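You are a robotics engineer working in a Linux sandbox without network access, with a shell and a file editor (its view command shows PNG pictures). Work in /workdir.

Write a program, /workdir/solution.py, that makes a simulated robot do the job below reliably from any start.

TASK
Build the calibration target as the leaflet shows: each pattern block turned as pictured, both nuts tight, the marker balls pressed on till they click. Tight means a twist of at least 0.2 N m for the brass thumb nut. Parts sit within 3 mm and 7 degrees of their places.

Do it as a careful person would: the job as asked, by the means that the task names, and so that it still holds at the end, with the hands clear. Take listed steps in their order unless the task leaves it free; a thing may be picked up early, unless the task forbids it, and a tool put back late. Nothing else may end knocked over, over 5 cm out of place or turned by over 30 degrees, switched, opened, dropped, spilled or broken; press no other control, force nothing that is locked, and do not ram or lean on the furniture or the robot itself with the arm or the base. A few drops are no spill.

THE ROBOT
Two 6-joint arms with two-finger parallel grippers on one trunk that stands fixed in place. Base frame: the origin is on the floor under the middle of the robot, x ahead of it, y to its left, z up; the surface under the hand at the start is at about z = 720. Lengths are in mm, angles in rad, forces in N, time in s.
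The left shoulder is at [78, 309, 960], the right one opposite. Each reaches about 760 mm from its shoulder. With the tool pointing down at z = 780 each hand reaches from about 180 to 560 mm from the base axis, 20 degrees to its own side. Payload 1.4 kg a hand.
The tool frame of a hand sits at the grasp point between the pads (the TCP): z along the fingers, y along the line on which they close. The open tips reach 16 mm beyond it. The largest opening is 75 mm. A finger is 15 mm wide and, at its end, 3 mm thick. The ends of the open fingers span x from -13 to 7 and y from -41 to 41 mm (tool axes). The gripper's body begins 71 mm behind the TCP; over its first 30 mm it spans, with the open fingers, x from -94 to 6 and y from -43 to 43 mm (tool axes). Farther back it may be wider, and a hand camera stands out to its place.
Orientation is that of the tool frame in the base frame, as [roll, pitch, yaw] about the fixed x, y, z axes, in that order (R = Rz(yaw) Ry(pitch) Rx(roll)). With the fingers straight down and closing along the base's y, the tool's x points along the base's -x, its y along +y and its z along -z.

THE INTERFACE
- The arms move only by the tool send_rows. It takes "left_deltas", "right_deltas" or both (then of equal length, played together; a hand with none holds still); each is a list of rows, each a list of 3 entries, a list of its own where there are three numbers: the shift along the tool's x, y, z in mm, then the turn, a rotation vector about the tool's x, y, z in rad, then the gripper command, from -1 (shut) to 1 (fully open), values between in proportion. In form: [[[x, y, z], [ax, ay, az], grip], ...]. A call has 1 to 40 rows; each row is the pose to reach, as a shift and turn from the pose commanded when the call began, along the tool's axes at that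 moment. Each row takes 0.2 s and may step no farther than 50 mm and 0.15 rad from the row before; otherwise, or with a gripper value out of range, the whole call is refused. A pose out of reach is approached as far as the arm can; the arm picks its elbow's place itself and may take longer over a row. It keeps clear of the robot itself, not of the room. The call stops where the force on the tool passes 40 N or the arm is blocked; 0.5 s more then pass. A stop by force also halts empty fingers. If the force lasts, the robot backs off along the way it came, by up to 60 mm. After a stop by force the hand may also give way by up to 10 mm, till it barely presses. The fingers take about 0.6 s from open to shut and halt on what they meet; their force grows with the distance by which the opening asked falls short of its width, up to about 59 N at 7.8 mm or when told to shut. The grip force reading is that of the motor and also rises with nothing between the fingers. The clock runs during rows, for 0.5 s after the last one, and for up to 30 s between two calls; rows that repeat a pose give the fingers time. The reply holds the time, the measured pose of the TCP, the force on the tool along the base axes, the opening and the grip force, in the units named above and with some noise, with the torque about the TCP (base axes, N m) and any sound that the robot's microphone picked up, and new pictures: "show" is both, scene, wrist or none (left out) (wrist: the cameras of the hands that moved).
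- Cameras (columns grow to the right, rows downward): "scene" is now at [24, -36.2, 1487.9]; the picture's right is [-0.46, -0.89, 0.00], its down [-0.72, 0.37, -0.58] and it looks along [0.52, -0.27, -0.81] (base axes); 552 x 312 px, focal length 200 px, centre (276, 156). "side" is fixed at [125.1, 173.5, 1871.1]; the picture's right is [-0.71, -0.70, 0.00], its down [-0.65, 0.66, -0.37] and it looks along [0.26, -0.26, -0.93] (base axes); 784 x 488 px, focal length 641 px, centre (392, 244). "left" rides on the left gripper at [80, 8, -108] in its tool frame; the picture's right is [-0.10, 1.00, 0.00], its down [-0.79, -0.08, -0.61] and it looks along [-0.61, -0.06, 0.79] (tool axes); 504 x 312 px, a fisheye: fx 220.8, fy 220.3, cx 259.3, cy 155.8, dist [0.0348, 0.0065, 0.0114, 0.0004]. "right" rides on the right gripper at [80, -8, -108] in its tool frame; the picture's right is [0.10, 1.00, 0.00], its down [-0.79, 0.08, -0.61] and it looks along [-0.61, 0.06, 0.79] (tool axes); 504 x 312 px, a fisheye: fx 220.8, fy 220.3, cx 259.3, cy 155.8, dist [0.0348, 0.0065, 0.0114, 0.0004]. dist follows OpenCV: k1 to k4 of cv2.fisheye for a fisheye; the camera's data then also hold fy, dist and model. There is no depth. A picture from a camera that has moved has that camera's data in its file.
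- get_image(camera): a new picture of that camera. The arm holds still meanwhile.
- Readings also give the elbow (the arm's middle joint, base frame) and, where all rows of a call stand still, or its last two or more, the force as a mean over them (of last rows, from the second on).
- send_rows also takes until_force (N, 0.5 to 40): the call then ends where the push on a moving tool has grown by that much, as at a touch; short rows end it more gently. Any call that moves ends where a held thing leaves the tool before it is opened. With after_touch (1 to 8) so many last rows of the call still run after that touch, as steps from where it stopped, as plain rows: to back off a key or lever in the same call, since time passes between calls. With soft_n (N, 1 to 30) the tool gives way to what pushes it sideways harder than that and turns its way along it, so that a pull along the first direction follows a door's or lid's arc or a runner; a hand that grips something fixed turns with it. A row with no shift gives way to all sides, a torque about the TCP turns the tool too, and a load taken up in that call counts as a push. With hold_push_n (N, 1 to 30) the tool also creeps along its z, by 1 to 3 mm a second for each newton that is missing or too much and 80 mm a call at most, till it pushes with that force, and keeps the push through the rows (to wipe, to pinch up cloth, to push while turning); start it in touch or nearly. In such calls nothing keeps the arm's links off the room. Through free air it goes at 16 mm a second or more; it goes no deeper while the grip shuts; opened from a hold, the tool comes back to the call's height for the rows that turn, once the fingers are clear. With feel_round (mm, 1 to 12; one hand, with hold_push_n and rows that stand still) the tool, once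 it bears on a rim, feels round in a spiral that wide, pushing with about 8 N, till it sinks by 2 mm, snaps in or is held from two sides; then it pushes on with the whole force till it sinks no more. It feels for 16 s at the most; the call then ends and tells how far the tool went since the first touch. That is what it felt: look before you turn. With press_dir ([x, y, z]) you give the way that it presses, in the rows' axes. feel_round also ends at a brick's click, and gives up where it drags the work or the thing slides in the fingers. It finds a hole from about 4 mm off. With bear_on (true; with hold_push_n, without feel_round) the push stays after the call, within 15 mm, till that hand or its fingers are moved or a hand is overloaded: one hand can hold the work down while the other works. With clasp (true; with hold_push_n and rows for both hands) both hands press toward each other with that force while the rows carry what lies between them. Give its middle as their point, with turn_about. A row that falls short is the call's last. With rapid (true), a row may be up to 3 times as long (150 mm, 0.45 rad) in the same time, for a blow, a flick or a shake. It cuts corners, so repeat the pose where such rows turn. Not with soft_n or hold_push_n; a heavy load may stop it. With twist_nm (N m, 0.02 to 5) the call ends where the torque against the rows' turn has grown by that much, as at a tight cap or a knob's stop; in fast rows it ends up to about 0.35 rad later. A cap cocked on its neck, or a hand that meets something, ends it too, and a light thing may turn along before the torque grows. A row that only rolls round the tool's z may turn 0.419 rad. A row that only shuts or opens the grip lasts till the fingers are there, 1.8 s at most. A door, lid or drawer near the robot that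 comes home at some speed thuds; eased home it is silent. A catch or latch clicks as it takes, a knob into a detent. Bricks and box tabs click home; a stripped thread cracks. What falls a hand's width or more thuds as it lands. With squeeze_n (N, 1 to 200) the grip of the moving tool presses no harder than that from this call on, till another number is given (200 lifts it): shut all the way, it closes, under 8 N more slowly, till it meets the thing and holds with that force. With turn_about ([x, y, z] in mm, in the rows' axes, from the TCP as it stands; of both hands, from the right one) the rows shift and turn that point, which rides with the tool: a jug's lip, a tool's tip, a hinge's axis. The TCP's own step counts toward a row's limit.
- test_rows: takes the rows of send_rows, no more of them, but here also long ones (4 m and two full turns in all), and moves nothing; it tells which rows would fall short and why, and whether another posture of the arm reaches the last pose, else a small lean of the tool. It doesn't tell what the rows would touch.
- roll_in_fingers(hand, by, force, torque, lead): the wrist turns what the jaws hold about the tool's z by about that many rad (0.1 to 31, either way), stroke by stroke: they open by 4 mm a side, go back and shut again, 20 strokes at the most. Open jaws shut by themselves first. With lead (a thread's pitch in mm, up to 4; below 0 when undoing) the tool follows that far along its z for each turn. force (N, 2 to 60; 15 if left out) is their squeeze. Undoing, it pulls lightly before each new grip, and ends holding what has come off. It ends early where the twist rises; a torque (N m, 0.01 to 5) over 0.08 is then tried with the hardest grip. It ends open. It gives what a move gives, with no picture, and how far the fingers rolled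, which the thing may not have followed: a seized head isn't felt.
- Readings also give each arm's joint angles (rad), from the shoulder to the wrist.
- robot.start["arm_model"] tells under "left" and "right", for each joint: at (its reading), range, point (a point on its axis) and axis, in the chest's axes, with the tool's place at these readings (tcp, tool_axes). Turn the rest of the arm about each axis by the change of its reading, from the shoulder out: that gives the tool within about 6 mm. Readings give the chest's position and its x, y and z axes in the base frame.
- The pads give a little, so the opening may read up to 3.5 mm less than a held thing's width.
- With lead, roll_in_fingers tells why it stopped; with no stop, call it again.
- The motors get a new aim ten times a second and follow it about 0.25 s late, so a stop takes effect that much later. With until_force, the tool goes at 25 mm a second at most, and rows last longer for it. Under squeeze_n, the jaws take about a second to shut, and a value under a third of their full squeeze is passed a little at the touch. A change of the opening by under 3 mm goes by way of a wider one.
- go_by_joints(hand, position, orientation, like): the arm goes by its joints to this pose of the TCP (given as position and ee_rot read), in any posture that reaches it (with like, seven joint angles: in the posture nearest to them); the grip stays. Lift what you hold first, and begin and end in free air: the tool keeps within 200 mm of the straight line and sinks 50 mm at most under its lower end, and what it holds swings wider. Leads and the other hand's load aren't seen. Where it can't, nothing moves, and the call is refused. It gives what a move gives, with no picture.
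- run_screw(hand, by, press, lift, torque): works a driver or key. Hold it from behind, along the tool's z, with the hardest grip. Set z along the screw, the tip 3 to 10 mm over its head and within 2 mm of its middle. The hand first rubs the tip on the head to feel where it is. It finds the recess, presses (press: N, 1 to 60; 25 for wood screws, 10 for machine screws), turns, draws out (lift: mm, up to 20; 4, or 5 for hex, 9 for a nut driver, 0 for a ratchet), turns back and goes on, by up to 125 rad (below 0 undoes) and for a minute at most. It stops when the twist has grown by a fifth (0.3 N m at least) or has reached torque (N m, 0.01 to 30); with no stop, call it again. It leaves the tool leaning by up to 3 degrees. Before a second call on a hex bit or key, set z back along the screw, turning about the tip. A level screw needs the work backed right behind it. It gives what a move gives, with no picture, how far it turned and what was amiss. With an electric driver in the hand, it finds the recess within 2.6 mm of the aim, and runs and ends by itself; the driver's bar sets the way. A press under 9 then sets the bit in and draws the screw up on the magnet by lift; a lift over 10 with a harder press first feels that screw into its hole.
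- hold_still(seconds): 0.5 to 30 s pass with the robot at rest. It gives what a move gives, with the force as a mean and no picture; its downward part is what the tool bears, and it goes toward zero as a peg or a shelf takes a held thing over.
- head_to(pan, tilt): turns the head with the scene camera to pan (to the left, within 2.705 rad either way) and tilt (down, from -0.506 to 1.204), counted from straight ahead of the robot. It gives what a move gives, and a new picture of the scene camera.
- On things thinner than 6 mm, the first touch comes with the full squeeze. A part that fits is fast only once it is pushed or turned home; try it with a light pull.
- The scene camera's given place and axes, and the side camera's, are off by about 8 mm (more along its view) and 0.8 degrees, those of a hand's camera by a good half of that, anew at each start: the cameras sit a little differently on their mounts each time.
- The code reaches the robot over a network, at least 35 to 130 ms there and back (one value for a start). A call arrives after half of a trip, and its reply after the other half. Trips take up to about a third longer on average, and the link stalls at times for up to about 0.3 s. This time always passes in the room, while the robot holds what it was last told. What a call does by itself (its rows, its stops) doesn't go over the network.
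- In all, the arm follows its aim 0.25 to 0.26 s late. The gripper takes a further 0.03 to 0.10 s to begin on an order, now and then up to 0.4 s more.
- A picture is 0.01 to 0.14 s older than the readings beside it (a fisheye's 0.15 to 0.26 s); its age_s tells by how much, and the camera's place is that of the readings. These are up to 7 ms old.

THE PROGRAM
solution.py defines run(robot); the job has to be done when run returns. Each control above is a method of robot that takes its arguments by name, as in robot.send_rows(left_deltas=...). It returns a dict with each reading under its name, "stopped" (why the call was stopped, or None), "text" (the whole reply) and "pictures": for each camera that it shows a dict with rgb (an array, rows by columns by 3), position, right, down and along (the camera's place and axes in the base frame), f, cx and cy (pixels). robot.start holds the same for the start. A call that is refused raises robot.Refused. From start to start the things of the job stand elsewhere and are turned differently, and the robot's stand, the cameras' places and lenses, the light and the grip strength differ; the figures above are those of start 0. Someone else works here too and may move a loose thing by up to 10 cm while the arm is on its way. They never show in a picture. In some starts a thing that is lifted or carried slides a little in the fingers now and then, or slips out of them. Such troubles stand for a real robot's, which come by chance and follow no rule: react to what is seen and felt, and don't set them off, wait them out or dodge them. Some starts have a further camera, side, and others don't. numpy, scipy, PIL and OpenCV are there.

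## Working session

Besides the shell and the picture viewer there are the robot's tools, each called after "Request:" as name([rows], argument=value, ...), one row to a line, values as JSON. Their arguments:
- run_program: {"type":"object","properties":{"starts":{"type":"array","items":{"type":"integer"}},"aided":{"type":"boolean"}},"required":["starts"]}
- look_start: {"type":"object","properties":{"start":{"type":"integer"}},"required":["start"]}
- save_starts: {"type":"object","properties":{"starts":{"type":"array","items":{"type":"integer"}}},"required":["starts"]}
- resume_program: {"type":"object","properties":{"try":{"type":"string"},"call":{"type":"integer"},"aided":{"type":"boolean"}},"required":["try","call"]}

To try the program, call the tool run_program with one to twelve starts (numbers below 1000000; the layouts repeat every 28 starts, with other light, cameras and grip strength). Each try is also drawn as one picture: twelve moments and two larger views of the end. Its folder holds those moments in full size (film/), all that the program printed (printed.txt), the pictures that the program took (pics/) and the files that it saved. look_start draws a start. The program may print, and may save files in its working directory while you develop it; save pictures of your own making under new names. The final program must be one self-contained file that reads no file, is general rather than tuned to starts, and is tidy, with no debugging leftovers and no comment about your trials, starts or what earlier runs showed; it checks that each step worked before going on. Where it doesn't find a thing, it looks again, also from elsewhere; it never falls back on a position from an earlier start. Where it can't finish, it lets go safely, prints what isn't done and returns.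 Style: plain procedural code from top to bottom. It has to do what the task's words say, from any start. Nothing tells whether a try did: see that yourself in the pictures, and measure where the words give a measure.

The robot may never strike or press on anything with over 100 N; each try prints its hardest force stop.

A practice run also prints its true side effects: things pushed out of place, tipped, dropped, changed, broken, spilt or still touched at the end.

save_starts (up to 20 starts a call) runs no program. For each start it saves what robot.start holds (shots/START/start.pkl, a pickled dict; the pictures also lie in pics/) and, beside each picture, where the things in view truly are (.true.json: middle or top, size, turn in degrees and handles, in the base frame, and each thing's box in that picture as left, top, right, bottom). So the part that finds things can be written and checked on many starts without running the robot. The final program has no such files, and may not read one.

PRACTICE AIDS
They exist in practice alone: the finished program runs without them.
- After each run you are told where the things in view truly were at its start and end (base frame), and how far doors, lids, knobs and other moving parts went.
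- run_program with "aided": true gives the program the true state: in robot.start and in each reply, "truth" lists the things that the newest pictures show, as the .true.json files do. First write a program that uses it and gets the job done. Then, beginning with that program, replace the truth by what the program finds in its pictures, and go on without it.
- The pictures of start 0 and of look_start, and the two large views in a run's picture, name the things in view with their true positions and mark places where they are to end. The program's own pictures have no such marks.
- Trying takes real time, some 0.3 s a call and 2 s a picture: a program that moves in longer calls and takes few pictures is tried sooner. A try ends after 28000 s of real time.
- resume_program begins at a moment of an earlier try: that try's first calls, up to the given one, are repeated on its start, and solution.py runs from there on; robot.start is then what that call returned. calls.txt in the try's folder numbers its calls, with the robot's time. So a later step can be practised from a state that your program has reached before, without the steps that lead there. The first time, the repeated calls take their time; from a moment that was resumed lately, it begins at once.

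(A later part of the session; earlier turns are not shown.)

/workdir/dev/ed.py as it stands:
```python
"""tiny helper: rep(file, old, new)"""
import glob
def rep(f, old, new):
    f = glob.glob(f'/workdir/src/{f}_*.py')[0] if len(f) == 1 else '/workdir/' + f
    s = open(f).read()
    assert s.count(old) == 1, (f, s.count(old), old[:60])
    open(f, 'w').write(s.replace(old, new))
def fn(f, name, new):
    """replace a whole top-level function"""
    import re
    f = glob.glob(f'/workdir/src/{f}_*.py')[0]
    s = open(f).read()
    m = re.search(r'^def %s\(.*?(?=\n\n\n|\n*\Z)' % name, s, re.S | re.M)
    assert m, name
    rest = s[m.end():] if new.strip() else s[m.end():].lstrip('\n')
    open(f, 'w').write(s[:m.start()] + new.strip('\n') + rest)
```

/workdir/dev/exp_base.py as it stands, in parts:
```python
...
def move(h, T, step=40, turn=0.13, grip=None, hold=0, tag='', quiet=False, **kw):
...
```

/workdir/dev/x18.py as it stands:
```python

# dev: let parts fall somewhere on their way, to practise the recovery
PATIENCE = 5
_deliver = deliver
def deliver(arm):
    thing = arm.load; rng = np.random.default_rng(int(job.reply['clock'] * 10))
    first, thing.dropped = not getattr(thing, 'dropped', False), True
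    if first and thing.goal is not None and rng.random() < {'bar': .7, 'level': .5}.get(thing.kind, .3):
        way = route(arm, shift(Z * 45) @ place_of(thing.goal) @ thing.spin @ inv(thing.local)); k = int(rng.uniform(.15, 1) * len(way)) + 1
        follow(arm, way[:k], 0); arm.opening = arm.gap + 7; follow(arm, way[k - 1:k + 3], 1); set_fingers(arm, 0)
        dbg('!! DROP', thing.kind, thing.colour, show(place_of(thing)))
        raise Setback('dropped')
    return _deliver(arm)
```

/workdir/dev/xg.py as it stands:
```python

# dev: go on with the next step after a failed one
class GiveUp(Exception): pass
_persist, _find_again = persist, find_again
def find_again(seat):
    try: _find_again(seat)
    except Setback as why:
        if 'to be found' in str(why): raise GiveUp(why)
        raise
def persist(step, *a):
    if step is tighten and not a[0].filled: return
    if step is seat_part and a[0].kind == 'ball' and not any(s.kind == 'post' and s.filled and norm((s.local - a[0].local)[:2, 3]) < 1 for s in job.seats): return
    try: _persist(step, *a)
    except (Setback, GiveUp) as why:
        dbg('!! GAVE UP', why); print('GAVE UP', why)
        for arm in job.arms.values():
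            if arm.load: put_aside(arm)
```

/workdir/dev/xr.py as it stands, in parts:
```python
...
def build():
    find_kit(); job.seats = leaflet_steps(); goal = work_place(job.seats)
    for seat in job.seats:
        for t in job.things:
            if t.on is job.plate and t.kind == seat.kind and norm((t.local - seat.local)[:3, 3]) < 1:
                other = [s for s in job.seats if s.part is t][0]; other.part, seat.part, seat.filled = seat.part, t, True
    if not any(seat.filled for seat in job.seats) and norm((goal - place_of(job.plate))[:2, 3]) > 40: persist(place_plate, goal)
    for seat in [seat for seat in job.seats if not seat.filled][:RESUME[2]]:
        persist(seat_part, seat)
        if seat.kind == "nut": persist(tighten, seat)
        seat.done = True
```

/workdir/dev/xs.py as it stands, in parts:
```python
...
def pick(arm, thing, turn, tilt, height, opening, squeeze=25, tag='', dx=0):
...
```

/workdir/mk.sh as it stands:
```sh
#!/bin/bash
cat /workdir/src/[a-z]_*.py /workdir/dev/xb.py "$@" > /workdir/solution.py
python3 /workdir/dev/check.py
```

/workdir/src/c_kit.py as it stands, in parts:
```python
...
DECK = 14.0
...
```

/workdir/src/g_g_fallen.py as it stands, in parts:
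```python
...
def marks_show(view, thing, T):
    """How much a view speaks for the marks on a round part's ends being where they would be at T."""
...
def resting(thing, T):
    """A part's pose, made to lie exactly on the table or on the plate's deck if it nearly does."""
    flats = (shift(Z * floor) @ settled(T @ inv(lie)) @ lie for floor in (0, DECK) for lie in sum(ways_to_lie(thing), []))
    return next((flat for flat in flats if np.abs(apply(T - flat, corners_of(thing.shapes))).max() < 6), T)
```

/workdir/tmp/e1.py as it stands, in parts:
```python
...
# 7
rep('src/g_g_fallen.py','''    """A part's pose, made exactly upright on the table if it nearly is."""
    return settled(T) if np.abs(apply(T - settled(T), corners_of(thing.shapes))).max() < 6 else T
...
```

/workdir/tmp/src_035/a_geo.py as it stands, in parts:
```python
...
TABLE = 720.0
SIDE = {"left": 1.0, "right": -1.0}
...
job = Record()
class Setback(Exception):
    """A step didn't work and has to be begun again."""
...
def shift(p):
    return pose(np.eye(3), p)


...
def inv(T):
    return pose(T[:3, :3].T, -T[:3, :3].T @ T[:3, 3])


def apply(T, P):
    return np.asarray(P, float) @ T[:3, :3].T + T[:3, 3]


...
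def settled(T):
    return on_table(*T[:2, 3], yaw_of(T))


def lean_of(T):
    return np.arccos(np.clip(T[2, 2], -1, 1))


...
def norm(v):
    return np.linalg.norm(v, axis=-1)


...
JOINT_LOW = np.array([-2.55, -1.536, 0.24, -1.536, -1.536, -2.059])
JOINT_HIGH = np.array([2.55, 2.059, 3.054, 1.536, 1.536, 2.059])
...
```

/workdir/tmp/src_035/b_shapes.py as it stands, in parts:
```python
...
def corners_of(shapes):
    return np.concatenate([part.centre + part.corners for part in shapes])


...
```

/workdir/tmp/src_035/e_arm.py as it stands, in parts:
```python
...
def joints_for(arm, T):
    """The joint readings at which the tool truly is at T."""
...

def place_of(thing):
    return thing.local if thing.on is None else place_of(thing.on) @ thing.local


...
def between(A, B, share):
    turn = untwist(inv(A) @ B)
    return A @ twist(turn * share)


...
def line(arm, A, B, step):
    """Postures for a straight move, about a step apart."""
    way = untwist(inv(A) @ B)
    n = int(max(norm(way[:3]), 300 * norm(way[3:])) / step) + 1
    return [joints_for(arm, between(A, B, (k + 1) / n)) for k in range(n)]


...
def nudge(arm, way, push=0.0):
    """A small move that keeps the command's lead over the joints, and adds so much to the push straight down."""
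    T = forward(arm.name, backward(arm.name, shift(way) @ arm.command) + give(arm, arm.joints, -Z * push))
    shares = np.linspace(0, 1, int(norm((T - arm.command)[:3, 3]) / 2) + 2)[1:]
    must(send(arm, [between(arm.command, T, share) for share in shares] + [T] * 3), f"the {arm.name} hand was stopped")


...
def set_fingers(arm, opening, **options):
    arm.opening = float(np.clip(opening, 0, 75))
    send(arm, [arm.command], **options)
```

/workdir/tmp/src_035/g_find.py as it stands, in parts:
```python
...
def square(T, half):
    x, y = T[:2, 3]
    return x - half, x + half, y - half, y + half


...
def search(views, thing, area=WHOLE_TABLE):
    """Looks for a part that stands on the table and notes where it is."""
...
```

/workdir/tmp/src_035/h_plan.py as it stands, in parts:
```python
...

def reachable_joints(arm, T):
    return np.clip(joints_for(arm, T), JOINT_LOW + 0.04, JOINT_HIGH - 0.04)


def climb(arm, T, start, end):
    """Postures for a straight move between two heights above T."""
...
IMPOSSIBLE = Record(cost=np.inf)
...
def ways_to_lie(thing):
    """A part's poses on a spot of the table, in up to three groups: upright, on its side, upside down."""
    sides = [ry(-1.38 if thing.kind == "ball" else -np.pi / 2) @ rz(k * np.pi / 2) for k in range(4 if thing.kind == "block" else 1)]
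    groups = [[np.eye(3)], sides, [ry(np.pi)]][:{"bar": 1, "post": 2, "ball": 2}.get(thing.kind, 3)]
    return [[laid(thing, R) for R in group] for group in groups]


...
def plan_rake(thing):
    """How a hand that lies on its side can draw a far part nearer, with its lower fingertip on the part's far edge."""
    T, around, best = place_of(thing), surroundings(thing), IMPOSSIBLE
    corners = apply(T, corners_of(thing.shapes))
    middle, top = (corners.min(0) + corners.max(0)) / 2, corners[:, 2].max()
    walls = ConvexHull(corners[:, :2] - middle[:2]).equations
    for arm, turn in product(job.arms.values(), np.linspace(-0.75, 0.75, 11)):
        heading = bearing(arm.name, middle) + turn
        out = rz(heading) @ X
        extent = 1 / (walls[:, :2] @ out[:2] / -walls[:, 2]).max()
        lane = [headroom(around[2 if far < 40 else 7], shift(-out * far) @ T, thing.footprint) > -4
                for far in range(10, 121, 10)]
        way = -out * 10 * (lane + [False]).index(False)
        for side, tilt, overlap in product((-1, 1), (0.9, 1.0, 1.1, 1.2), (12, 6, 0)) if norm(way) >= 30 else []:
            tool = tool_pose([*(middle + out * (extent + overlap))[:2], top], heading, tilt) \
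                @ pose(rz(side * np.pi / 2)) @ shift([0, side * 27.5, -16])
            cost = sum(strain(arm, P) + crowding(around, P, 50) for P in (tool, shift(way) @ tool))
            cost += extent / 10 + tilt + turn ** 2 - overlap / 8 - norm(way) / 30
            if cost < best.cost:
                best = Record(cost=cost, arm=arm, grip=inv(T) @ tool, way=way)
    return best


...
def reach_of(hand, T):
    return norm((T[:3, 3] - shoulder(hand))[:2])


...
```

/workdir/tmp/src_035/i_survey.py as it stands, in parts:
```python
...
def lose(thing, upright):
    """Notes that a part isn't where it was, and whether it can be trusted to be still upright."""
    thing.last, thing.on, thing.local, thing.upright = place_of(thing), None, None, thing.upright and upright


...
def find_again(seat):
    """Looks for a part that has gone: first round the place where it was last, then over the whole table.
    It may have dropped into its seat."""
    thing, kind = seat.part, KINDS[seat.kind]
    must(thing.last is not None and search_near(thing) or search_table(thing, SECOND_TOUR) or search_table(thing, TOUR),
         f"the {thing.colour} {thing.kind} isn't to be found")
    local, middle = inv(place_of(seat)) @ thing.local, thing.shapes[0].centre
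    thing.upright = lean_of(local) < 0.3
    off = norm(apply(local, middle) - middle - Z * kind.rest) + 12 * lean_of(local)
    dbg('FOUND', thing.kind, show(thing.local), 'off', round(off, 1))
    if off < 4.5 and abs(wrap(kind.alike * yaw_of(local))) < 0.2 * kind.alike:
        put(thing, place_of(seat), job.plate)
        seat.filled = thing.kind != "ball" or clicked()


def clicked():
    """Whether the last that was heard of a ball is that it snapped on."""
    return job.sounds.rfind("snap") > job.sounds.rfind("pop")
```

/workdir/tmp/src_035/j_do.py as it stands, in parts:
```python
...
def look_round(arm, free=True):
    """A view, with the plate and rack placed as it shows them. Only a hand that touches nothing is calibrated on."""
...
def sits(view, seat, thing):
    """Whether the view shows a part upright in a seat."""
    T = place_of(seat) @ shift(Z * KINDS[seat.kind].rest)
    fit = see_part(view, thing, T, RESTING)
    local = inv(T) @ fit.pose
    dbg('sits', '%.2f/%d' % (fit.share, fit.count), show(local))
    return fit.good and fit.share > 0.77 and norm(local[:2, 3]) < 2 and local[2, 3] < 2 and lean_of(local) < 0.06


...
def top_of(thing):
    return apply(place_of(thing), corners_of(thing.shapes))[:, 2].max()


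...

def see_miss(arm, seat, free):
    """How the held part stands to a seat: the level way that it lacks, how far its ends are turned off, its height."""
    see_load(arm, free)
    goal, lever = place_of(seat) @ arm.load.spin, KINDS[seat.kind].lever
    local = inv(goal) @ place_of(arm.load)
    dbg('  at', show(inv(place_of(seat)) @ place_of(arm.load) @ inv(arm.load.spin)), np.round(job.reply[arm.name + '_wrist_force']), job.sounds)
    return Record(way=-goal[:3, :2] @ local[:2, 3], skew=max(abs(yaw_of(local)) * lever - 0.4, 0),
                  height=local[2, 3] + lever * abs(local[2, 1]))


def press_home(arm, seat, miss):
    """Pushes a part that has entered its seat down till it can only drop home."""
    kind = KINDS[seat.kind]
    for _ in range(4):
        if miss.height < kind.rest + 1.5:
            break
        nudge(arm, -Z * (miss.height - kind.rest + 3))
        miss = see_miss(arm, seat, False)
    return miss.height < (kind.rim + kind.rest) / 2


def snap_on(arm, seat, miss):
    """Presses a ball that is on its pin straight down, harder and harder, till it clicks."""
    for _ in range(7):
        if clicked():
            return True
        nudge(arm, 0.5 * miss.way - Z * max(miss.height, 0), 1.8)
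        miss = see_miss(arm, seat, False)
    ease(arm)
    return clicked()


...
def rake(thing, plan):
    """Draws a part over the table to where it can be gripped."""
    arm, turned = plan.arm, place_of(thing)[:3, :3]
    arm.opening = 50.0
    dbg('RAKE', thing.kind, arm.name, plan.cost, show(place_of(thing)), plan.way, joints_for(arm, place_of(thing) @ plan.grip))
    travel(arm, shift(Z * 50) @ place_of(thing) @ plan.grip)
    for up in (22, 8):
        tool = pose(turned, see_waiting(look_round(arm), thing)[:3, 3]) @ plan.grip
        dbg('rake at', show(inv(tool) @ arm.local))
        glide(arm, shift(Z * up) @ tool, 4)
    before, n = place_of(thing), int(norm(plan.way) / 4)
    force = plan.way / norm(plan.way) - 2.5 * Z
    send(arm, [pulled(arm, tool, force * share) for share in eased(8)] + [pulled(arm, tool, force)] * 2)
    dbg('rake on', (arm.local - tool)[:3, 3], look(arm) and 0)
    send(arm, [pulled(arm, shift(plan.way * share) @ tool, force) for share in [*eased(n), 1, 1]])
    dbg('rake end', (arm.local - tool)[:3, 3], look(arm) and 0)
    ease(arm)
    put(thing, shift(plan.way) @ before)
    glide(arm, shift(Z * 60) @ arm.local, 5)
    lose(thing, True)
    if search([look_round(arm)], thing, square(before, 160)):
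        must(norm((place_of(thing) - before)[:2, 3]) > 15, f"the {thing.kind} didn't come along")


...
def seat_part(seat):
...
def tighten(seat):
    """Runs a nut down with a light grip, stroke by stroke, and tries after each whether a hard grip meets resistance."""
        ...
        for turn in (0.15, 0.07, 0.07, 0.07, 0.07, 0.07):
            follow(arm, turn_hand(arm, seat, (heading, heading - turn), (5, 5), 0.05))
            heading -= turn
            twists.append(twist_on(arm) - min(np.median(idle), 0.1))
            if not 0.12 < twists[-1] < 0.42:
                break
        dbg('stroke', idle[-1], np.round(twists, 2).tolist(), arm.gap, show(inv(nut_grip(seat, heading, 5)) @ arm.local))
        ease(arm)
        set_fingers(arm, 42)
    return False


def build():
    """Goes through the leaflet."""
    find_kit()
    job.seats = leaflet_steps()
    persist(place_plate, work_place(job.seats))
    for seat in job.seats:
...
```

```bash
cd /workdir && export OMP_NUM_THREADS=1 OPENBLAS_NUM_THREADS=1 && cat > tmp/e.py <<'E'
exec(open('dev/ed.py').read())
G='src/g_g_fallen.py'
rep('h','''def reachable_joints(arm, T):
    return np.clip(joints_for(arm, T), JOINT_LOW + 0.04, JOINT_HIGH - 0.04)


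''','')
rep('e','''def place_of(thing):''','''def reachable_joints(arm, T):
    return np.clip(joints_for(arm, T), JOINT_LOW + 0.04, JOINT_HIGH - 0.04)


def place_of(thing):''')
rep('e','''    return [joints_for(arm, between(A, B,''','''    return [reachable_joints(arm, between(A, B,''')
rep(G,'''    """A part's pose, made to lie exactly on the table or on the plate's deck if it nearly does."""
    flats = (shift(Z * floor) @ settled(T @ inv(lie)) @ lie for floor in (0, DECK) for lie in sum(ways_to_lie(thing), []))
    return next((flat for flat in flats if np.abs(apply(T - flat, corners_of(thing.shapes))).max() < 6), T)
''','''    """A part's pose, made to lie exactly on the table, the plate or the rack if it nearly does."""
    floor = 0
    for base in (job.plate, job.rack):
        if all(np.abs(apply(inv(place_of(base)) @ T, thing.shapes[0].centre)[:2]) < base.shapes[0].half[:2]):
            floor = 2 * base.shapes[0].half[2]
    flats = (shift(Z * floor) @ settled(T @ inv(lie)) @ lie for lie in sum(ways_to_lie(thing), []))
    return next((flat for flat in flats if np.abs(apply(T - flat, corners_of(thing.shapes))).max() < 6), T)
''')
rep('j','''    return fit.good and fit.share > 0.77 and norm(local[:2, 3]) < 2 and local[2, 3] < 2 and lean_of(local) < 0.06''',
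'''    return fit.good and fit.share > 0.77 and norm(local[:2, 3]) < 2 and -5 < local[2, 3] < 2 and lean_of(local) < 0.06 \\
        and (seat.kind != "level" or marks_show(view, thing, fit.pose) > 0)''')
rep('j','''        if miss.height < kind.rest + 1.5:
            break''','''        if miss.height < kind.rest + 1.5 or norm(miss.way) > ASTRAY:
            break''')
rep('j','''    return miss.height < (kind.rim + kind.rest) / 2''','''    return miss.height < (kind.rim + kind.rest) / 2 and norm(miss.way) < ASTRAY''')
rep('j','''        if clicked():
            return True
        nudge(arm, 0.5''','''        if clicked():
            return True
        if norm(miss.way) > ASTRAY:
            break
        nudge(arm, 0.5''')
rep('j','''def see_miss(''','''ASTRAY = 7.0


def see_miss(''')
rep('j','''    far = thing.upright and T[2, 3] < TABLE + 6 and thing.kind in ("block", "nut", "level", "bar") \\
        and min(reach_of(hand, T) for hand in SIDE) > 480
    raking = plan_rake(thing) if far and (move.cost == np.inf or move.pick.cost > 1.4) else IMPOSSIBLE
''','''    far = thing.upright and T[2, 3] < TABLE + 6 and min(reach_of(hand, T) for hand in SIDE) > 480
    low = thing.on is None and top_of(thing) < TABLE + 45
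    raking = plan_rake(thing) if low and (move.cost == np.inf or far and move.pick.cost > 1.4) else IMPOSSIBLE
''')
rep('j','''    if search([look_round(arm)], thing, square(before, 160)):''','''    if thing.upright and search([look_round(arm)], thing, square(before, 160)):''')
rep('j','''        set_fingers(arm, 42)
    return False
''','''        set_fingers(arm, 42)
    seat.filled = False
    lose(seat.part, False)
    raise Setback("the nut doesn't get tight")


def fit_part(seat):
    return seat_part(seat) and (seat.kind != "nut" or tighten(seat))
''')
rep('j','''        persist(seat_part, seat)
        if seat.kind == "nut":
            persist(tighten, seat)
''','''        persist(fit_part, seat)
''')
rep('i','''    off = norm(apply(local, middle) - middle - Z * kind.rest) + 12 * lean_of(local)
''','''    way = apply(local, middle) - middle
    off = norm(way - Z * np.clip(way[2], 0, kind.rest)) + 12 * lean_of(local)
''')
rep('dev/xg.py','''    if step is tighten and not a[0].filled: return
    if step is seat_part and''','''    if step is fit_part and''')
rep('dev/xr.py','''        persist(seat_part, seat)
        if seat.kind == "nut": persist(tighten, seat)
''','''        persist(fit_part, seat)
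''')
E
python3 tmp/e.py && ./mk.sh
sed -n 1,60p dev/st.py; sed -n 1,40p dev/check.py
```

```text
unused ['finger_shapes', 'os', 'sys']
attributes never set {'default_rng', 'choice', 'keep', 'uniform'}
"""statistics of picks and insertions: st.py RUN [starts]"""
import sys,glob,re,numpy as np
from collections import defaultdict,Counter
np.set_printoptions(precision=1,suppress=True)
vec=lambda l:[float(x) for x in re.search(r'\[(.*?)\]',l)[1].split()]
first=defaultdict(list); tries=defaultdict(list); ats=defaultdict(list); bad=[]
for d in sorted(glob.glob(f'runs/{int(sys.argv[1]):03d}_*')):
    s=d.split('start')[1]
    if sys.argv[2:] and s not in sys.argv[2:]: continue
    for blk in re.split(r'\n(?=#\d+ (?:MOVE|PULL))',open(d+'/dbg.txt').read())[1:]:
        L=blk.split('\n'); k=L[0].split()[2] if 'MOVE' in L[0] else 'pull'
        m=[vec(l) for l in L if 'grip miss [' in l]; a=[l for l in L if '   at [' in l]
        if m: first[k].append(m[0]); tries[k].append(len(m))
        if a: ats[k].append(len(a))
        if len(a)>10 or 'SLID' in blk: bad.append(f"{s}{L[0].split()[0]}:{k}{len(a)}"+'S'*blk.count('SLID'))
for k in first: print(k,'first',np.median(first[k],0),np.std(first[k],0),'looks',sorted(Counter(tries[k]).items()),'\n   insert',*[f'{a}x{b}' for a,b in sorted(Counter(ats[k]).items())])
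print(*bad)
E=defaultdict(list); G=defaultdict(list)
for d in sorted(glob.glob(f'runs/{int(sys.argv[1]):03d}_*')):
    if sys.argv[2:] and d.split('start')[1] not in sys.argv[2:]: continue
    for blk in re.split(r'\n(?=#\d+ (?:MOVE|PULL))',open(d+'/dbg.txt').read())[1:]:
        L=blk.split('\n'); a=[vec(l) for l in L if '   at [' in l]
        if a and 'SETBACK' not in blk: E[L[0].split()[2]].append(a[-1][:3])
for k in E: print(k,'in seat',np.median(E[k],0),np.std(E[k],0),np.abs(E[k]).max(0))
"""static check of solution.py: undefined/unused names, call arity, Record attributes never set"""
import ast,builtins,sys,symtable
f=sys.argv[1] if sys.argv[1:] else '/workdir/solution.py'
src=open(f).read(); tree=ast.parse(src); top=symtable.symtable(src,f,'exec')
glob={s.get_name() for s in top.get_symbols() if s.is_assigned() or s.is_imported()}; used=set()
def walk(t):
    for s in t.get_symbols():
        if s.is_referenced() and s.is_global():
            used.add(s.get_name())
            if s.get_name() not in glob and not hasattr(builtins,s.get_name()): print('undefined',s.get_name(),'in',t.get_name())
    for c in t.get_children(): walk(c)
walk(top)
if glob-used-{'run'}: print('unused',sorted(glob-used-{'run'}))
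defs={}
for n in tree.body:
    if isinstance(n,ast.FunctionDef):
        defs.setdefault(n.name,n)
        st={x.id for x in ast.walk(n) if isinstance(x,ast.Name) and isinstance(x.ctx,ast.Store)}|{a.arg for a in n.args.args}; ld={x.id for x in ast.walk(n) if isinstance(x,ast.Name) and isinstance(x.ctx,ast.Load)}
        if st-ld-{'_'}: print('unused locals',n.name,st-ld-{'_'})
        n.st=st
for d in defs.values():
  for n in ast.walk(d):
    if isinstance(n,ast.Call) and isinstance(n.func,ast.Name) and n.func.id in defs:
        if n.func.id in d.st: print('shadowed',n.func.id,'in',d.name)
        if any(isinstance(a,ast.Starred) for a in n.args): continue
        a=defs[n.func.id].args; names=[x.arg for x in a.args]; given=set(names[:len(n.args)])|{k.arg for k in n.keywords}
        if (len(n.args)>len(names) and not a.vararg) or set(names[:len(names)-len(a.defaults)])-given or (given-set(names) and not a.kwarg): print('arity',n.func.id,'line',n.lineno)
setattrs={n.attr for n in ast.walk(tree) if isinstance(n,ast.Attribute) and isinstance(n.ctx,ast.Store)}|{k.arg for n in ast.walk(tree) if isinstance(n,ast.Call) for k in n.keywords}
import numpy as np,cv2,scipy.spatial as sp,time,pickle
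known=set().union(*map(dir,(np,np.linalg,np.ndarray,cv2,dict,list,set,str,sp.transform.Rotation,time,pickle)))|{'equations','Refused','send_rows','get_image','head_to','go_by_joints','flush','hold_still','vertices'}
bad={n.attr for n in ast.walk(tree) if isinstance(n,ast.Attribute)}-setattrs-known
if bad: print('attributes never set',bad)
```

```bash
cd /workdir && cat > tmp/e.py <<'E'
exec(open('dev/ed.py').read())
rep('h','''thing.footprint) > -4
                for far''','''thing.footprint) > -4
                and middle[0] - out[0] * far > 260 for far''')
E
python3 tmp/e.py; sed -e "s/{'bar': .7, 'level': .5}.get(thing.kind, .3)/{'bar': .4, 'level': 1, 'nut': .7}.get(thing.kind, .3)/" dev/x18.py > dev/x19.py; cat >> dev/x19.py <<'E'
_fit_part = fit_part
def fit_part(seat):
    return seat.kind in ('post', 'ball') or seat_part(seat)
CAP = 1100
E
./mk.sh dev/xg.py dev/x19.py
```

```text
unused ['_fit_part', 'finger_shapes', 'os', 'sys']
attributes never set {'default_rng', 'uniform', 'keep', 'choice'}
```

Request:
run_program(starts=[221,222,223,224,225,226,227,228])

```text
start 221: the program ran to its end; ended at 1614 s after 588 calls; force stops 3, the hardest at 41 N; side effects: none; picture: runs/036_start221/film.png
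truly, at the start (base frame, mm): green pattern block middle [537.0, -183.0, 732.0], turned -63.0 degrees; white pattern block middle [463.0, -330.0, 732.0], turned 161.0 degrees; orange pattern block middle [550.0, -298.0, 732.0], turned -31.0 degrees; purple pattern block middle [383.0, -90.0, 732.0], turned 153.0 degrees; yellow pattern block middle [678.0, -137.0, 732.0], turned -64.0 degrees; striped scale bar middle [396.0, 70.0, 727.0], turned 74.0 degrees; round bubble level middle [680.0, -240.0, 729.0], turned 94.0 degrees; blue marker post middle [447.0, 348.0, 773.0], turned 7.0 degrees; red marker post middle [433.0, 454.0, 761.0], turned 7.0 degrees; black marker post middle [461.0, 243.0, 786.0], turned 7.0 degrees; red marker post middle [440.0, 401.0, 761.0], turned 7.0 degrees; blue marker post middle [454.0, 296.0, 773.0], turned 7.0 degrees; brass thumb nut middle [467.0, -109.0, 728.0], turned -108.0 degrees; brass thumb nut middle [446.0, -249.0, 728.0], turned 112.0 degrees; marker ball middle [370.0, 445.0, 744.0], turned 7.0 degrees; marker ball middle [377.0, 393.0, 744.0], turned 7.0 degrees
truly, at the end (base frame, mm): green pattern block middle [475.0, -215.0, 736.0], turned 15.0 degrees; white pattern block middle [374.0, 68.0, 746.0], turned -89.0 degrees; orange pattern block middle [375.0, 22.0, 746.0], turned -89.0 degrees; purple pattern block middle [376.0, -24.0, 746.0], turned -89.0 degrees; yellow pattern block middle [376.0, -70.0, 746.0], turned -89.0 degrees; striped scale bar middle [426.0, 23.0, 741.0], turned 91.0 degrees; round bubble level middle [496.0, -4.0, 743.0], turned 11.0 degrees; blue marker post middle [447.0, 348.0, 773.0], turned 7.0 degrees; red marker post middle [433.0, 454.0, 761.0], turned 7.0 degrees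; black marker post middle [461.0, 243.0, 786.0], turned 7.0 degrees; red marker post middle [440.0, 401.0, 761.0], turned 7.0 degrees; blue marker post middle [454.0, 296.0, 773.0], turned 7.0 degrees; brass thumb nut middle [370.0, -307.0, 727.0], turned 91.0 degrees; brass thumb nut middle [424.0, 111.0, 761.0], turned 161.0 degrees; marker ball middle [370.0, 445.0, 744.0], turned 7.0 degrees; marker ball middle [377.0, 393.0, 744.0], turned 7.0 degrees
setback: dropped
setback: dropped
setback: dropped
setback: the hand doesn't get to its place
setback: the hand doesn't get to its place
setback: the hand doesn't get to its place
setback: the hand doesn't get to its place
setback: the hand doesn't get to its place
GAVE UP too many setbacks
setback: dropped
setback: the right hand was stopped
setback: the right hand was stopped
setback: the right hand was stopped
setback: the right hand was stopped
GAVE UP too many setbacks
setback: a part has moved
setback: the orange block has moved
setback: dropped

start 222: the program ran to its end; ended at 1218 s after 503 calls; force stops 0; side effects: none; picture: runs/036_start222/film.png
truly, at the start (base frame, mm): green pattern block middle [370.0, -19.0, 732.0], turned 54.0 degrees; white pattern block middle [498.0, -362.0, 732.0], turned -96.0 degrees; orange pattern block middle [376.0, -393.0, 732.0], turned -178.0 degrees; purple pattern block middle [561.0, -249.0, 732.0], turned 72.0 degrees; yellow pattern block middle [395.0, -90.0, 732.0], turned 154.0 degrees; striped scale bar middle [278.0, 61.0, 727.0], turned 79.0 degrees; round bubble level middle [414.0, -166.0, 729.0], turned -159.0 degrees; blue marker post middle [506.0, 239.0, 773.0], turned -3.0 degrees; red marker post middle [511.0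, 345.0, 761.0], turned -3.0 degrees; black marker post middle [501.0, 134.0, 786.0], turned -3.0 degrees; red marker post middle [509.0, 292.0, 761.0], turned -3.0 degrees; blue marker post middle [504.0, 187.0, 773.0], turned -3.0 degrees; brass thumb nut middle [337.0, -166.0, 728.0], turned 143.0 degrees; brass thumb nut middle [457.0, -225.0, 728.0], turned 56.0 degrees; marker ball middle [447.0, 349.0, 744.0], turned -3.0 degrees; marker ball middle [445.0, 296.0, 744.0], turned -3.0 degrees
truly, at the end (base frame, mm): green pattern block middle [369.0, 52.0, 746.0], turned -89.0 degrees; white pattern block middle [370.0, 6.0, 746.0], turned -89.0 degrees; orange pattern block middle [371.0, -40.0, 746.0], turned -89.0 degrees; purple pattern block middle [371.0, -86.0, 746.0], turned -89.0 degrees; yellow pattern block middle [372.0, -132.0, 746.0], turned -90.0 degrees; striped scale bar middle [421.0, -40.0, 741.0], turned 91.0 degrees; round bubble level middle [491.0, -67.0, 743.0], turned 156.0 degrees; blue marker post middle [506.0, 239.0, 773.0], turned -3.0 degrees; red marker post middle [511.0, 345.0, 761.0], turned -3.0 degrees; black marker post middle [501.0, 134.0, 786.0], turned -3.0 degrees; red marker post middle [509.0, 292.0, 761.0], turned -3.0 degrees; blue marker post middle [504.0, 187.0, 773.0], turned -3.0 degrees; brass thumb nut middle [421.0, -127.0, 761.0], turned 142.0 degrees; brass thumb nut middle [419.0, 49.0, 761.0], turned 100.0 degrees; marker ball middle [447.0, 349.0, 744.0], turned -3.0 degrees; marker ball middle [445.0, 296.0, 744.0], turned -3.0 degrees
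setback: dropped
setback: dropped
setback: dropped
setback: dropped
setback: the hand doesn't get to its place

start 223: the program ran to its end; ended at 1233 s after 538 calls; force stops 0; side effects: none; picture: runs/036_start223/film.png
truly, at the start (base frame, mm): green pattern block middle [451.0, -62.0, 732.0], turned 160.0 degrees; white pattern block middle [602.0, -353.0, 732.0], turned -55.0 degrees; orange pattern block middle [399.0, -131.0, 732.0], turned 11.0 degrees; purple pattern block middle [495.0, -340.0, 732.0], turned 128.0 degrees; yellow pattern block middle [490.0, -407.0, 732.0], turned -98.0 degrees; striped scale bar middle [294.0, -35.0, 727.0], turned 100.0 degrees; round bubble level middle [427.0, -248.0, 729.0], turned -33.0 degrees; blue marker post middle [545.0, 194.0, 773.0], turned -31.0 degrees; red marker post middle [600.0, 285.0, 761.0], turned -31.0 degrees; black marker post middle [491.0, 103.0, 786.0], turned -31.0 degrees; red marker post middle [573.0, 239.0, 761.0], turned -31.0 degrees; blue marker post middle [518.0, 148.0, 773.0], turned -31.0 degrees; brass thumb nut middle [484.0, -281.0, 728.0], turned 163.0 degrees; brass thumb nut middle [368.0, -230.0, 728.0], turned 144.0 degrees; marker ball middle [545.0, 318.0, 744.0], turned -31.0 degrees; marker ball middle [518.0, 272.0, 744.0], turned -31.0 degrees
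truly, at the end (base frame, mm): green pattern block middle [380.0, -46.0, 746.0], turned -91.0 degrees; white pattern block middle [381.0, -92.0, 746.0], turned -91.0 degrees; orange pattern block middle [379.0, -138.0, 746.0], turned -91.0 degrees; purple pattern block middle [379.0, -184.0, 746.0], turned -91.0 degrees; yellow pattern block middle [378.0, -230.0, 746.0], turned -91.0 degrees; striped scale bar middle [429.0, -138.0, 741.0], turned 89.0 degrees; round bubble level middle [499.0, -168.0, 743.0], turned -51.0 degrees; blue marker post middle [545.0, 194.0, 773.0], turned -31.0 degrees; red marker post middle [600.0, 285.0, 761.0], turned -31.0 degrees; black marker post middle [491.0, 103.0, 786.0], turned -31.0 degrees; red marker post middle [573.0, 239.0, 761.0], turned -31.0 degrees; blue marker post middle [518.0, 148.0, 773.0], turned -31.0 degrees; brass thumb nut middle [428.0, -227.0, 761.0], turned 179.0 degrees; brass thumb nut middle [431.0, -51.0, 761.0], turned -167.0 degrees; marker ball middle [545.0, 318.0, 744.0], turned -31.0 degrees; marker ball middle [518.0, 272.0, 744.0], turned -31.0 degrees
setback: dropped
setback: dropped
setback: dropped
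setback: dropped
setback: dropped

start 224: the program ran to its end; ended at 938 s after 428 calls; force stops 0; side effects: none; picture: runs/036_start224/film.png
truly, at the start (base frame, mm): green pattern block middle [347.0, -465.0, 732.0], turned 56.0 degrees; white pattern block middle [650.0, -399.0, 732.0], turned 141.0 degrees; orange pattern block middle [371.0, -94.0, 732.0], turned -137.0 degrees; purple pattern block middle [461.0, -332.0, 732.0], turned -144.0 degrees; yellow pattern block middle [353.0, -226.0, 732.0], turned 154.0 degrees; striped scale bar middle [311.0, 26.0, 727.0], turned 96.0 degrees; round bubble level middle [518.0, -382.0, 729.0], turned 163.0 degrees; blue marker post middle [594.0, 195.0, 773.0], turned -2.0 degrees; red marker post middle [597.0, 301.0, 761.0], turned -2.0 degrees; black marker post middle [590.0, 89.0, 786.0], turned -2.0 degrees; red marker post middle [596.0, 248.0, 761.0], turned -2.0 degrees; blue marker post middle [592.0, 142.0, 773.0], turned -2.0 degrees; brass thumb nut middle [348.0, -158.0, 728.0], turned -36.0 degrees; brass thumb nut middle [561.0, -293.0, 728.0], turned -4.0 degrees; marker ball middle [534.0, 303.0, 744.0], turned -2.0 degrees; marker ball middle [532.0, 250.0, 744.0], turned -2.0 degrees
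truly, at the end (base frame, mm): green pattern block middle [379.0, -22.0, 746.0], turned -91.0 degrees; white pattern block middle [378.0, -68.0, 746.0], turned -91.0 degrees; orange pattern block middle [378.0, -114.0, 746.0], turned -92.0 degrees; purple pattern block middle [377.0, -160.0, 746.0], turned -92.0 degrees; yellow pattern block middle [376.0, -206.0, 746.0], turned -92.0 degrees; striped scale bar middle [428.0, -115.0, 741.0], turned 89.0 degrees; round bubble level middle [667.0, -269.0, 729.0], turned 13.0 degrees; blue marker post middle [594.0, 195.0, 773.0], turned -2.0 degrees; red marker post middle [597.0, 301.0, 761.0], turned -2.0 degrees; black marker post middle [590.0, 89.0, 786.0], turned -2.0 degrees; red marker post middle [596.0, 248.0, 761.0], turned -2.0 degrees; blue marker post middle [592.0, 142.0, 773.0], turned -2.0 degrees; brass thumb nut middle [426.0, -203.0, 761.0], turned -61.0 degrees; brass thumb nut middle [430.0, -27.0, 761.0], turned 25.0 degrees; marker ball middle [534.0, 303.0, 744.0], turned -2.0 degrees; marker ball middle [532.0, 250.0, 744.0], turned -2.0 degrees
setback: dropped
setback: dropped
GAVE UP the lime level isn't to be found

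start 225: the program ran to its end; ended at 1654 s after 654 calls; force stops 0; side effects: none; picture: runs/036_start225/film.png
truly, at the start (base frame, mm): green pattern block middle [396.0, -400.0, 732.0], turned 96.0 degrees; white pattern block middle [384.0, 83.0, 732.0], turned -109.0 degrees; orange pattern block middle [559.0, -202.0, 732.0], turned 65.0 degrees; purple pattern block middle [360.0, 17.0, 732.0], turned -13.0 degrees; yellow pattern block middle [378.0, -80.0, 732.0], turned 101.0 degrees; striped scale bar middle [291.0, -199.0, 727.0], turned -94.0 degrees; round bubble level middle [559.0, -320.0, 729.0], turned -122.0 degrees; blue marker post middle [490.0, 319.0, 773.0], turned 16.0 degrees; red marker post middle [460.0, 421.0, 761.0], turned 16.0 degrees; black marker post middle [520.0, 217.0, 786.0], turned 16.0 degrees; red marker post middle [475.0, 370.0, 761.0], turned 16.0 degrees; blue marker post middle [505.0, 268.0, 773.0], turned 16.0 degrees; brass thumb nut middle [507.0, -255.0, 728.0], turned -74.0 degrees; brass thumb nut middle [477.0, -201.0, 728.0], turned -43.0 degrees; marker ball middle [399.0, 403.0, 744.0], turned 16.0 degrees; marker ball middle [414.0, 352.0, 744.0], turned 16.0 degrees
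truly, at the end (base frame, mm): green pattern block middle [375.0, 87.0, 746.0], turned -91.0 degrees; white pattern block middle [374.0, 41.0, 746.0], turned -92.0 degrees; orange pattern block middle [373.0, -5.0, 746.0], turned -92.0 degrees; purple pattern block middle [371.0, -50.0, 746.0], turned -92.0 degrees; yellow pattern block middle [370.0, -97.0, 746.0], turned -92.0 degrees; striped scale bar middle [171.0, -97.0, 727.0], turned -92.0 degrees; round bubble level middle [492.0, -36.0, 743.0], turned -57.0 degrees; blue marker post middle [490.0, 319.0, 773.0], turned 16.0 degrees; red marker post middle [460.0, 421.0, 761.0], turned 16.0 degrees; black marker post middle [520.0, 217.0, 786.0], turned 16.0 degrees; red marker post middle [475.0, 370.0, 761.0], turned 16.0 degrees; blue marker post middle [505.0, 268.0, 773.0], turned 16.0 degrees; brass thumb nut middle [420.0, -94.0, 761.0], turned -67.0 degrees; brass thumb nut middle [425.0, 82.0, 761.0], turned -85.0 degrees; marker ball middle [399.0, 403.0, 744.0], turned 16.0 degrees; marker ball middle [414.0, 352.0, 744.0], turned 16.0 degrees
setback: dropped
setback: dropped
setback: the white bar has moved
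setback: no way to turn the bar over
setback: no way to turn the bar over
setback: no way to turn the bar over
setback: no way to turn the bar over
GAVE UP too many setbacks
setback: dropped
setback: the left arm was stopped
setback: dropped
setback: dropped

start 226: the program ran to its end; ended at 1572 s after 619 calls; force stops 0; side effects: none; picture: runs/036_start226/film.png
truly, at the start (base frame, mm): green pattern block middle [647.0, -115.0, 732.0], turned 152.0 degrees; white pattern block middle [394.0, -336.0, 732.0], turned -59.0 degrees; orange pattern block middle [406.0, -103.0, 732.0], turned -64.0 degrees; purple pattern block middle [394.0, 190.0, 732.0], turned 160.0 degrees; yellow pattern block middle [440.0, -217.0, 732.0], turned -58.0 degrees; striped scale bar middle [393.0, 36.0, 727.0], turned -96.0 degrees; round bubble level middle [329.0, -224.0, 729.0], turned -160.0 degrees; blue marker post middle [426.0, 377.0, 773.0], turned 2.0 degrees; red marker post middle [422.0, 483.0, 761.0], turned 2.0 degrees; black marker post middle [429.0, 271.0, 786.0], turned 2.0 degrees; red marker post middle [424.0, 430.0, 761.0], turned 2.0 degrees; blue marker post middle [428.0, 324.0, 773.0], turned 2.0 degrees; brass thumb nut middle [299.0, -132.0, 728.0], turned -110.0 degrees; brass thumb nut middle [277.0, 12.0, 728.0], turned -134.0 degrees; marker ball middle [358.0, 481.0, 744.0], turned 2.0 degrees; marker ball middle [360.0, 428.0, 744.0], turned 2.0 degrees
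truly, at the end (base frame, mm): green pattern block middle [647.0, -115.0, 732.0], turned 152.0 degrees; white pattern block middle [371.0, 93.0, 746.0], turned -88.0 degrees; orange pattern block middle [373.0, 46.0, 746.0], turned -87.0 degrees; purple pattern block middle [375.0, 0.0, 746.0], turned -87.0 degrees; yellow pattern block middle [377.0, -45.0, 746.0], turned -88.0 degrees; striped scale bar middle [423.0, 49.0, 741.0], turned -87.0 degrees; round bubble level middle [493.0, 24.0, 743.0], turned -147.0 degrees; blue marker post middle [426.0, 377.0, 773.0], turned 2.0 degrees; red marker post middle [422.0, 483.0, 761.0], turned 2.0 degrees; black marker post middle [429.0, 271.0, 786.0], turned 2.0 degrees; red marker post middle [424.0, 430.0, 761.0], turned 2.0 degrees; blue marker post middle [428.0, 324.0, 773.0], turned 2.0 degrees; brass thumb nut middle [427.0, -39.0, 761.0], turned 27.0 degrees; brass thumb nut middle [419.0, 136.0, 761.0], turned -136.0 degrees; marker ball middle [358.0, 481.0, 744.0], turned 2.0 degrees; marker ball middle [360.0, 428.0, 744.0], turned 2.0 degrees
setback: the orange block has moved
setback: dropped
setback: dropped
setback: the hand doesn't get to its place
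setback: the hand doesn't get to its place
setback: the hand doesn't get to its place
setback: dropped
setback: the hand doesn't get to its place
setback: no way to grip the block
setback: no way to grip the block
setback: no way to grip the block
setback: no way to grip the block
setback: no way to grip the block
GAVE UP too many setbacks
setback: dropped

start 227: the program ran to its end; ended at 1196 s after 517 calls; force stops 0; side effects: none; picture: runs/036_start227/film.png
truly, at the start (base frame, mm): green pattern block middle [411.0, -340.0, 732.0], turned -165.0 degrees; white pattern block middle [582.0, -414.0, 732.0], turned 79.0 degrees; orange pattern block middle [457.0, -462.0, 732.0], turned 144.0 degrees; purple pattern block middle [591.0, -292.0, 732.0], turned -97.0 degrees; yellow pattern block middle [362.0, -73.0, 732.0], turned 23.0 degrees; striped scale bar middle [303.0, -2.0, 727.0], turned -8.0 degrees; round bubble level middle [331.0, -270.0, 729.0], turned -114.0 degrees; blue marker post middle [522.0, 196.0, 773.0], turned -17.0 degrees; red marker post middle [553.0, 298.0, 761.0], turned -17.0 degrees; black marker post middle [491.0, 95.0, 786.0], turned -17.0 degrees; red marker post middle [537.0, 247.0, 761.0], turned -17.0 degrees; blue marker post middle [506.0, 145.0, 773.0], turned -17.0 degrees; brass thumb nut middle [294.0, -205.0, 728.0], turned -150.0 degrees; brass thumb nut middle [496.0, -329.0, 728.0], turned -143.0 degrees; marker ball middle [491.0, 316.0, 744.0], turned -17.0 degrees; marker ball middle [476.0, 265.0, 744.0], turned -17.0 degrees
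truly, at the end (base frame, mm): green pattern block middle [381.0, -42.0, 746.0], turned -90.0 degrees; white pattern block middle [381.0, -88.0, 746.0], turned -90.0 degrees; orange pattern block middle [381.0, -134.0, 746.0], turned -90.0 degrees; purple pattern block middle [381.0, -180.0, 746.0], turned -90.0 degrees; yellow pattern block middle [381.0, -226.0, 746.0], turned -90.0 degrees; striped scale bar middle [432.0, -134.0, 741.0], turned 90.0 degrees; round bubble level middle [501.0, -162.0, 743.0], turned -138.0 degrees; blue marker post middle [522.0, 196.0, 773.0], turned -17.0 degrees; red marker post middle [553.0, 298.0, 761.0], turned -17.0 degrees; black marker post middle [491.0, 95.0, 786.0], turned -17.0 degrees; red marker post middle [537.0, 247.0, 761.0], turned -17.0 degrees; blue marker post middle [506.0, 145.0, 773.0], turned -17.0 degrees; brass thumb nut middle [296.0, -431.0, 733.0], turned 3.0 degrees; brass thumb nut middle [431.0, -46.0, 761.0], turned -83.0 degrees; marker ball middle [491.0, 316.0, 744.0], turned -17.0 degrees; marker ball middle [476.0, 265.0, 744.0], turned -17.0 degrees
setback: dropped
setback: dropped
setback: dropped
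setback: dropped
setback: the hand doesn't get to its place
setback: the hand doesn't get to its place
setback: the hand doesn't get to its place
setback: the hand doesn't get to its place
GAVE UP too many setbacks
setback: dropped
setback: the white block has moved
setback: the block doesn't sit right

start 228: the program ran to its end; ended at 1750 s after 675 calls; force stops 0; side effects: none; picture: runs/036_start228/film.png
truly, at the start (base frame, mm): green pattern block middle [584.0, -291.0, 732.0], turned 53.0 degrees; white pattern block middle [358.0, -146.0, 732.0], turned 163.0 degrees; orange pattern block middle [235.0, -343.0, 732.0], turned -14.0 degrees; purple pattern block middle [290.0, -198.0, 732.0], turned -48.0 degrees; yellow pattern block middle [596.0, -382.0, 732.0], turned -61.0 degrees; striped scale bar middle [285.0, 33.0, 727.0], turned -119.0 degrees; round bubble level middle [553.0, -208.0, 729.0], turned 26.0 degrees; blue marker post middle [574.0, 263.0, 773.0], turned -26.0 degrees; red marker post middle [621.0, 358.0, 761.0], turned -26.0 degrees; black marker post middle [527.0, 168.0, 786.0], turned -26.0 degrees; red marker post middle [598.0, 311.0, 761.0], turned -26.0 degrees; blue marker post middle [551.0, 216.0, 773.0], turned -26.0 degrees; brass thumb nut middle [397.0, -219.0, 728.0], turned 98.0 degrees; brass thumb nut middle [454.0, -247.0, 728.0], turned -102.0 degrees; marker ball middle [564.0, 387.0, 744.0], turned -26.0 degrees; marker ball middle [540.0, 339.0, 744.0], turned -26.0 degrees
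truly, at the end (base frame, mm): green pattern block middle [391.0, 81.0, 746.0], turned -92.0 degrees; white pattern block middle [389.0, 35.0, 746.0], turned -93.0 degrees; orange pattern block middle [387.0, -11.0, 746.0], turned -92.0 degrees; purple pattern block middle [386.0, -57.0, 746.0], turned -93.0 degrees; yellow pattern block middle [384.0, -103.0, 746.0], turned -93.0 degrees; striped scale bar middle [437.0, -13.0, 741.0], turned -92.0 degrees; round bubble level middle [506.0, -43.0, 743.0], turned 63.0 degrees; blue marker post middle [574.0, 263.0, 773.0], turned -26.0 degrees; red marker post middle [621.0, 358.0, 761.0], turned -26.0 degrees; black marker post middle [527.0, 168.0, 786.0], turned -26.0 degrees; red marker post middle [598.0, 311.0, 761.0], turned -26.0 degrees; blue marker post middle [551.0, 216.0, 773.0], turned -26.0 degrees; brass thumb nut middle [310.0, -779.0, 733.0], turned -97.0 degrees; brass thumb nut middle [479.0, -99.0, 746.0], turned -12.0 degrees; marker ball middle [564.0, 387.0, 744.0], turned -26.0 degrees; marker ball middle [540.0, 339.0, 744.0], turned -26.0 degrees
setback: dropped
setback: dropped
setback: dropped
setback: the hand doesn't get to its place
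setback: the hand doesn't get to its place
setback: the hand doesn't get to its place
setback: the hand doesn't get to its place
GAVE UP too many setbacks
setback: dropped
setback: the brass nut has moved
setback: the brass nut has moved
setback: the brass nut has moved
setback: the brass nut has moved
GAVE UP too many setbacks
setback: dropped
setback: dropped
```

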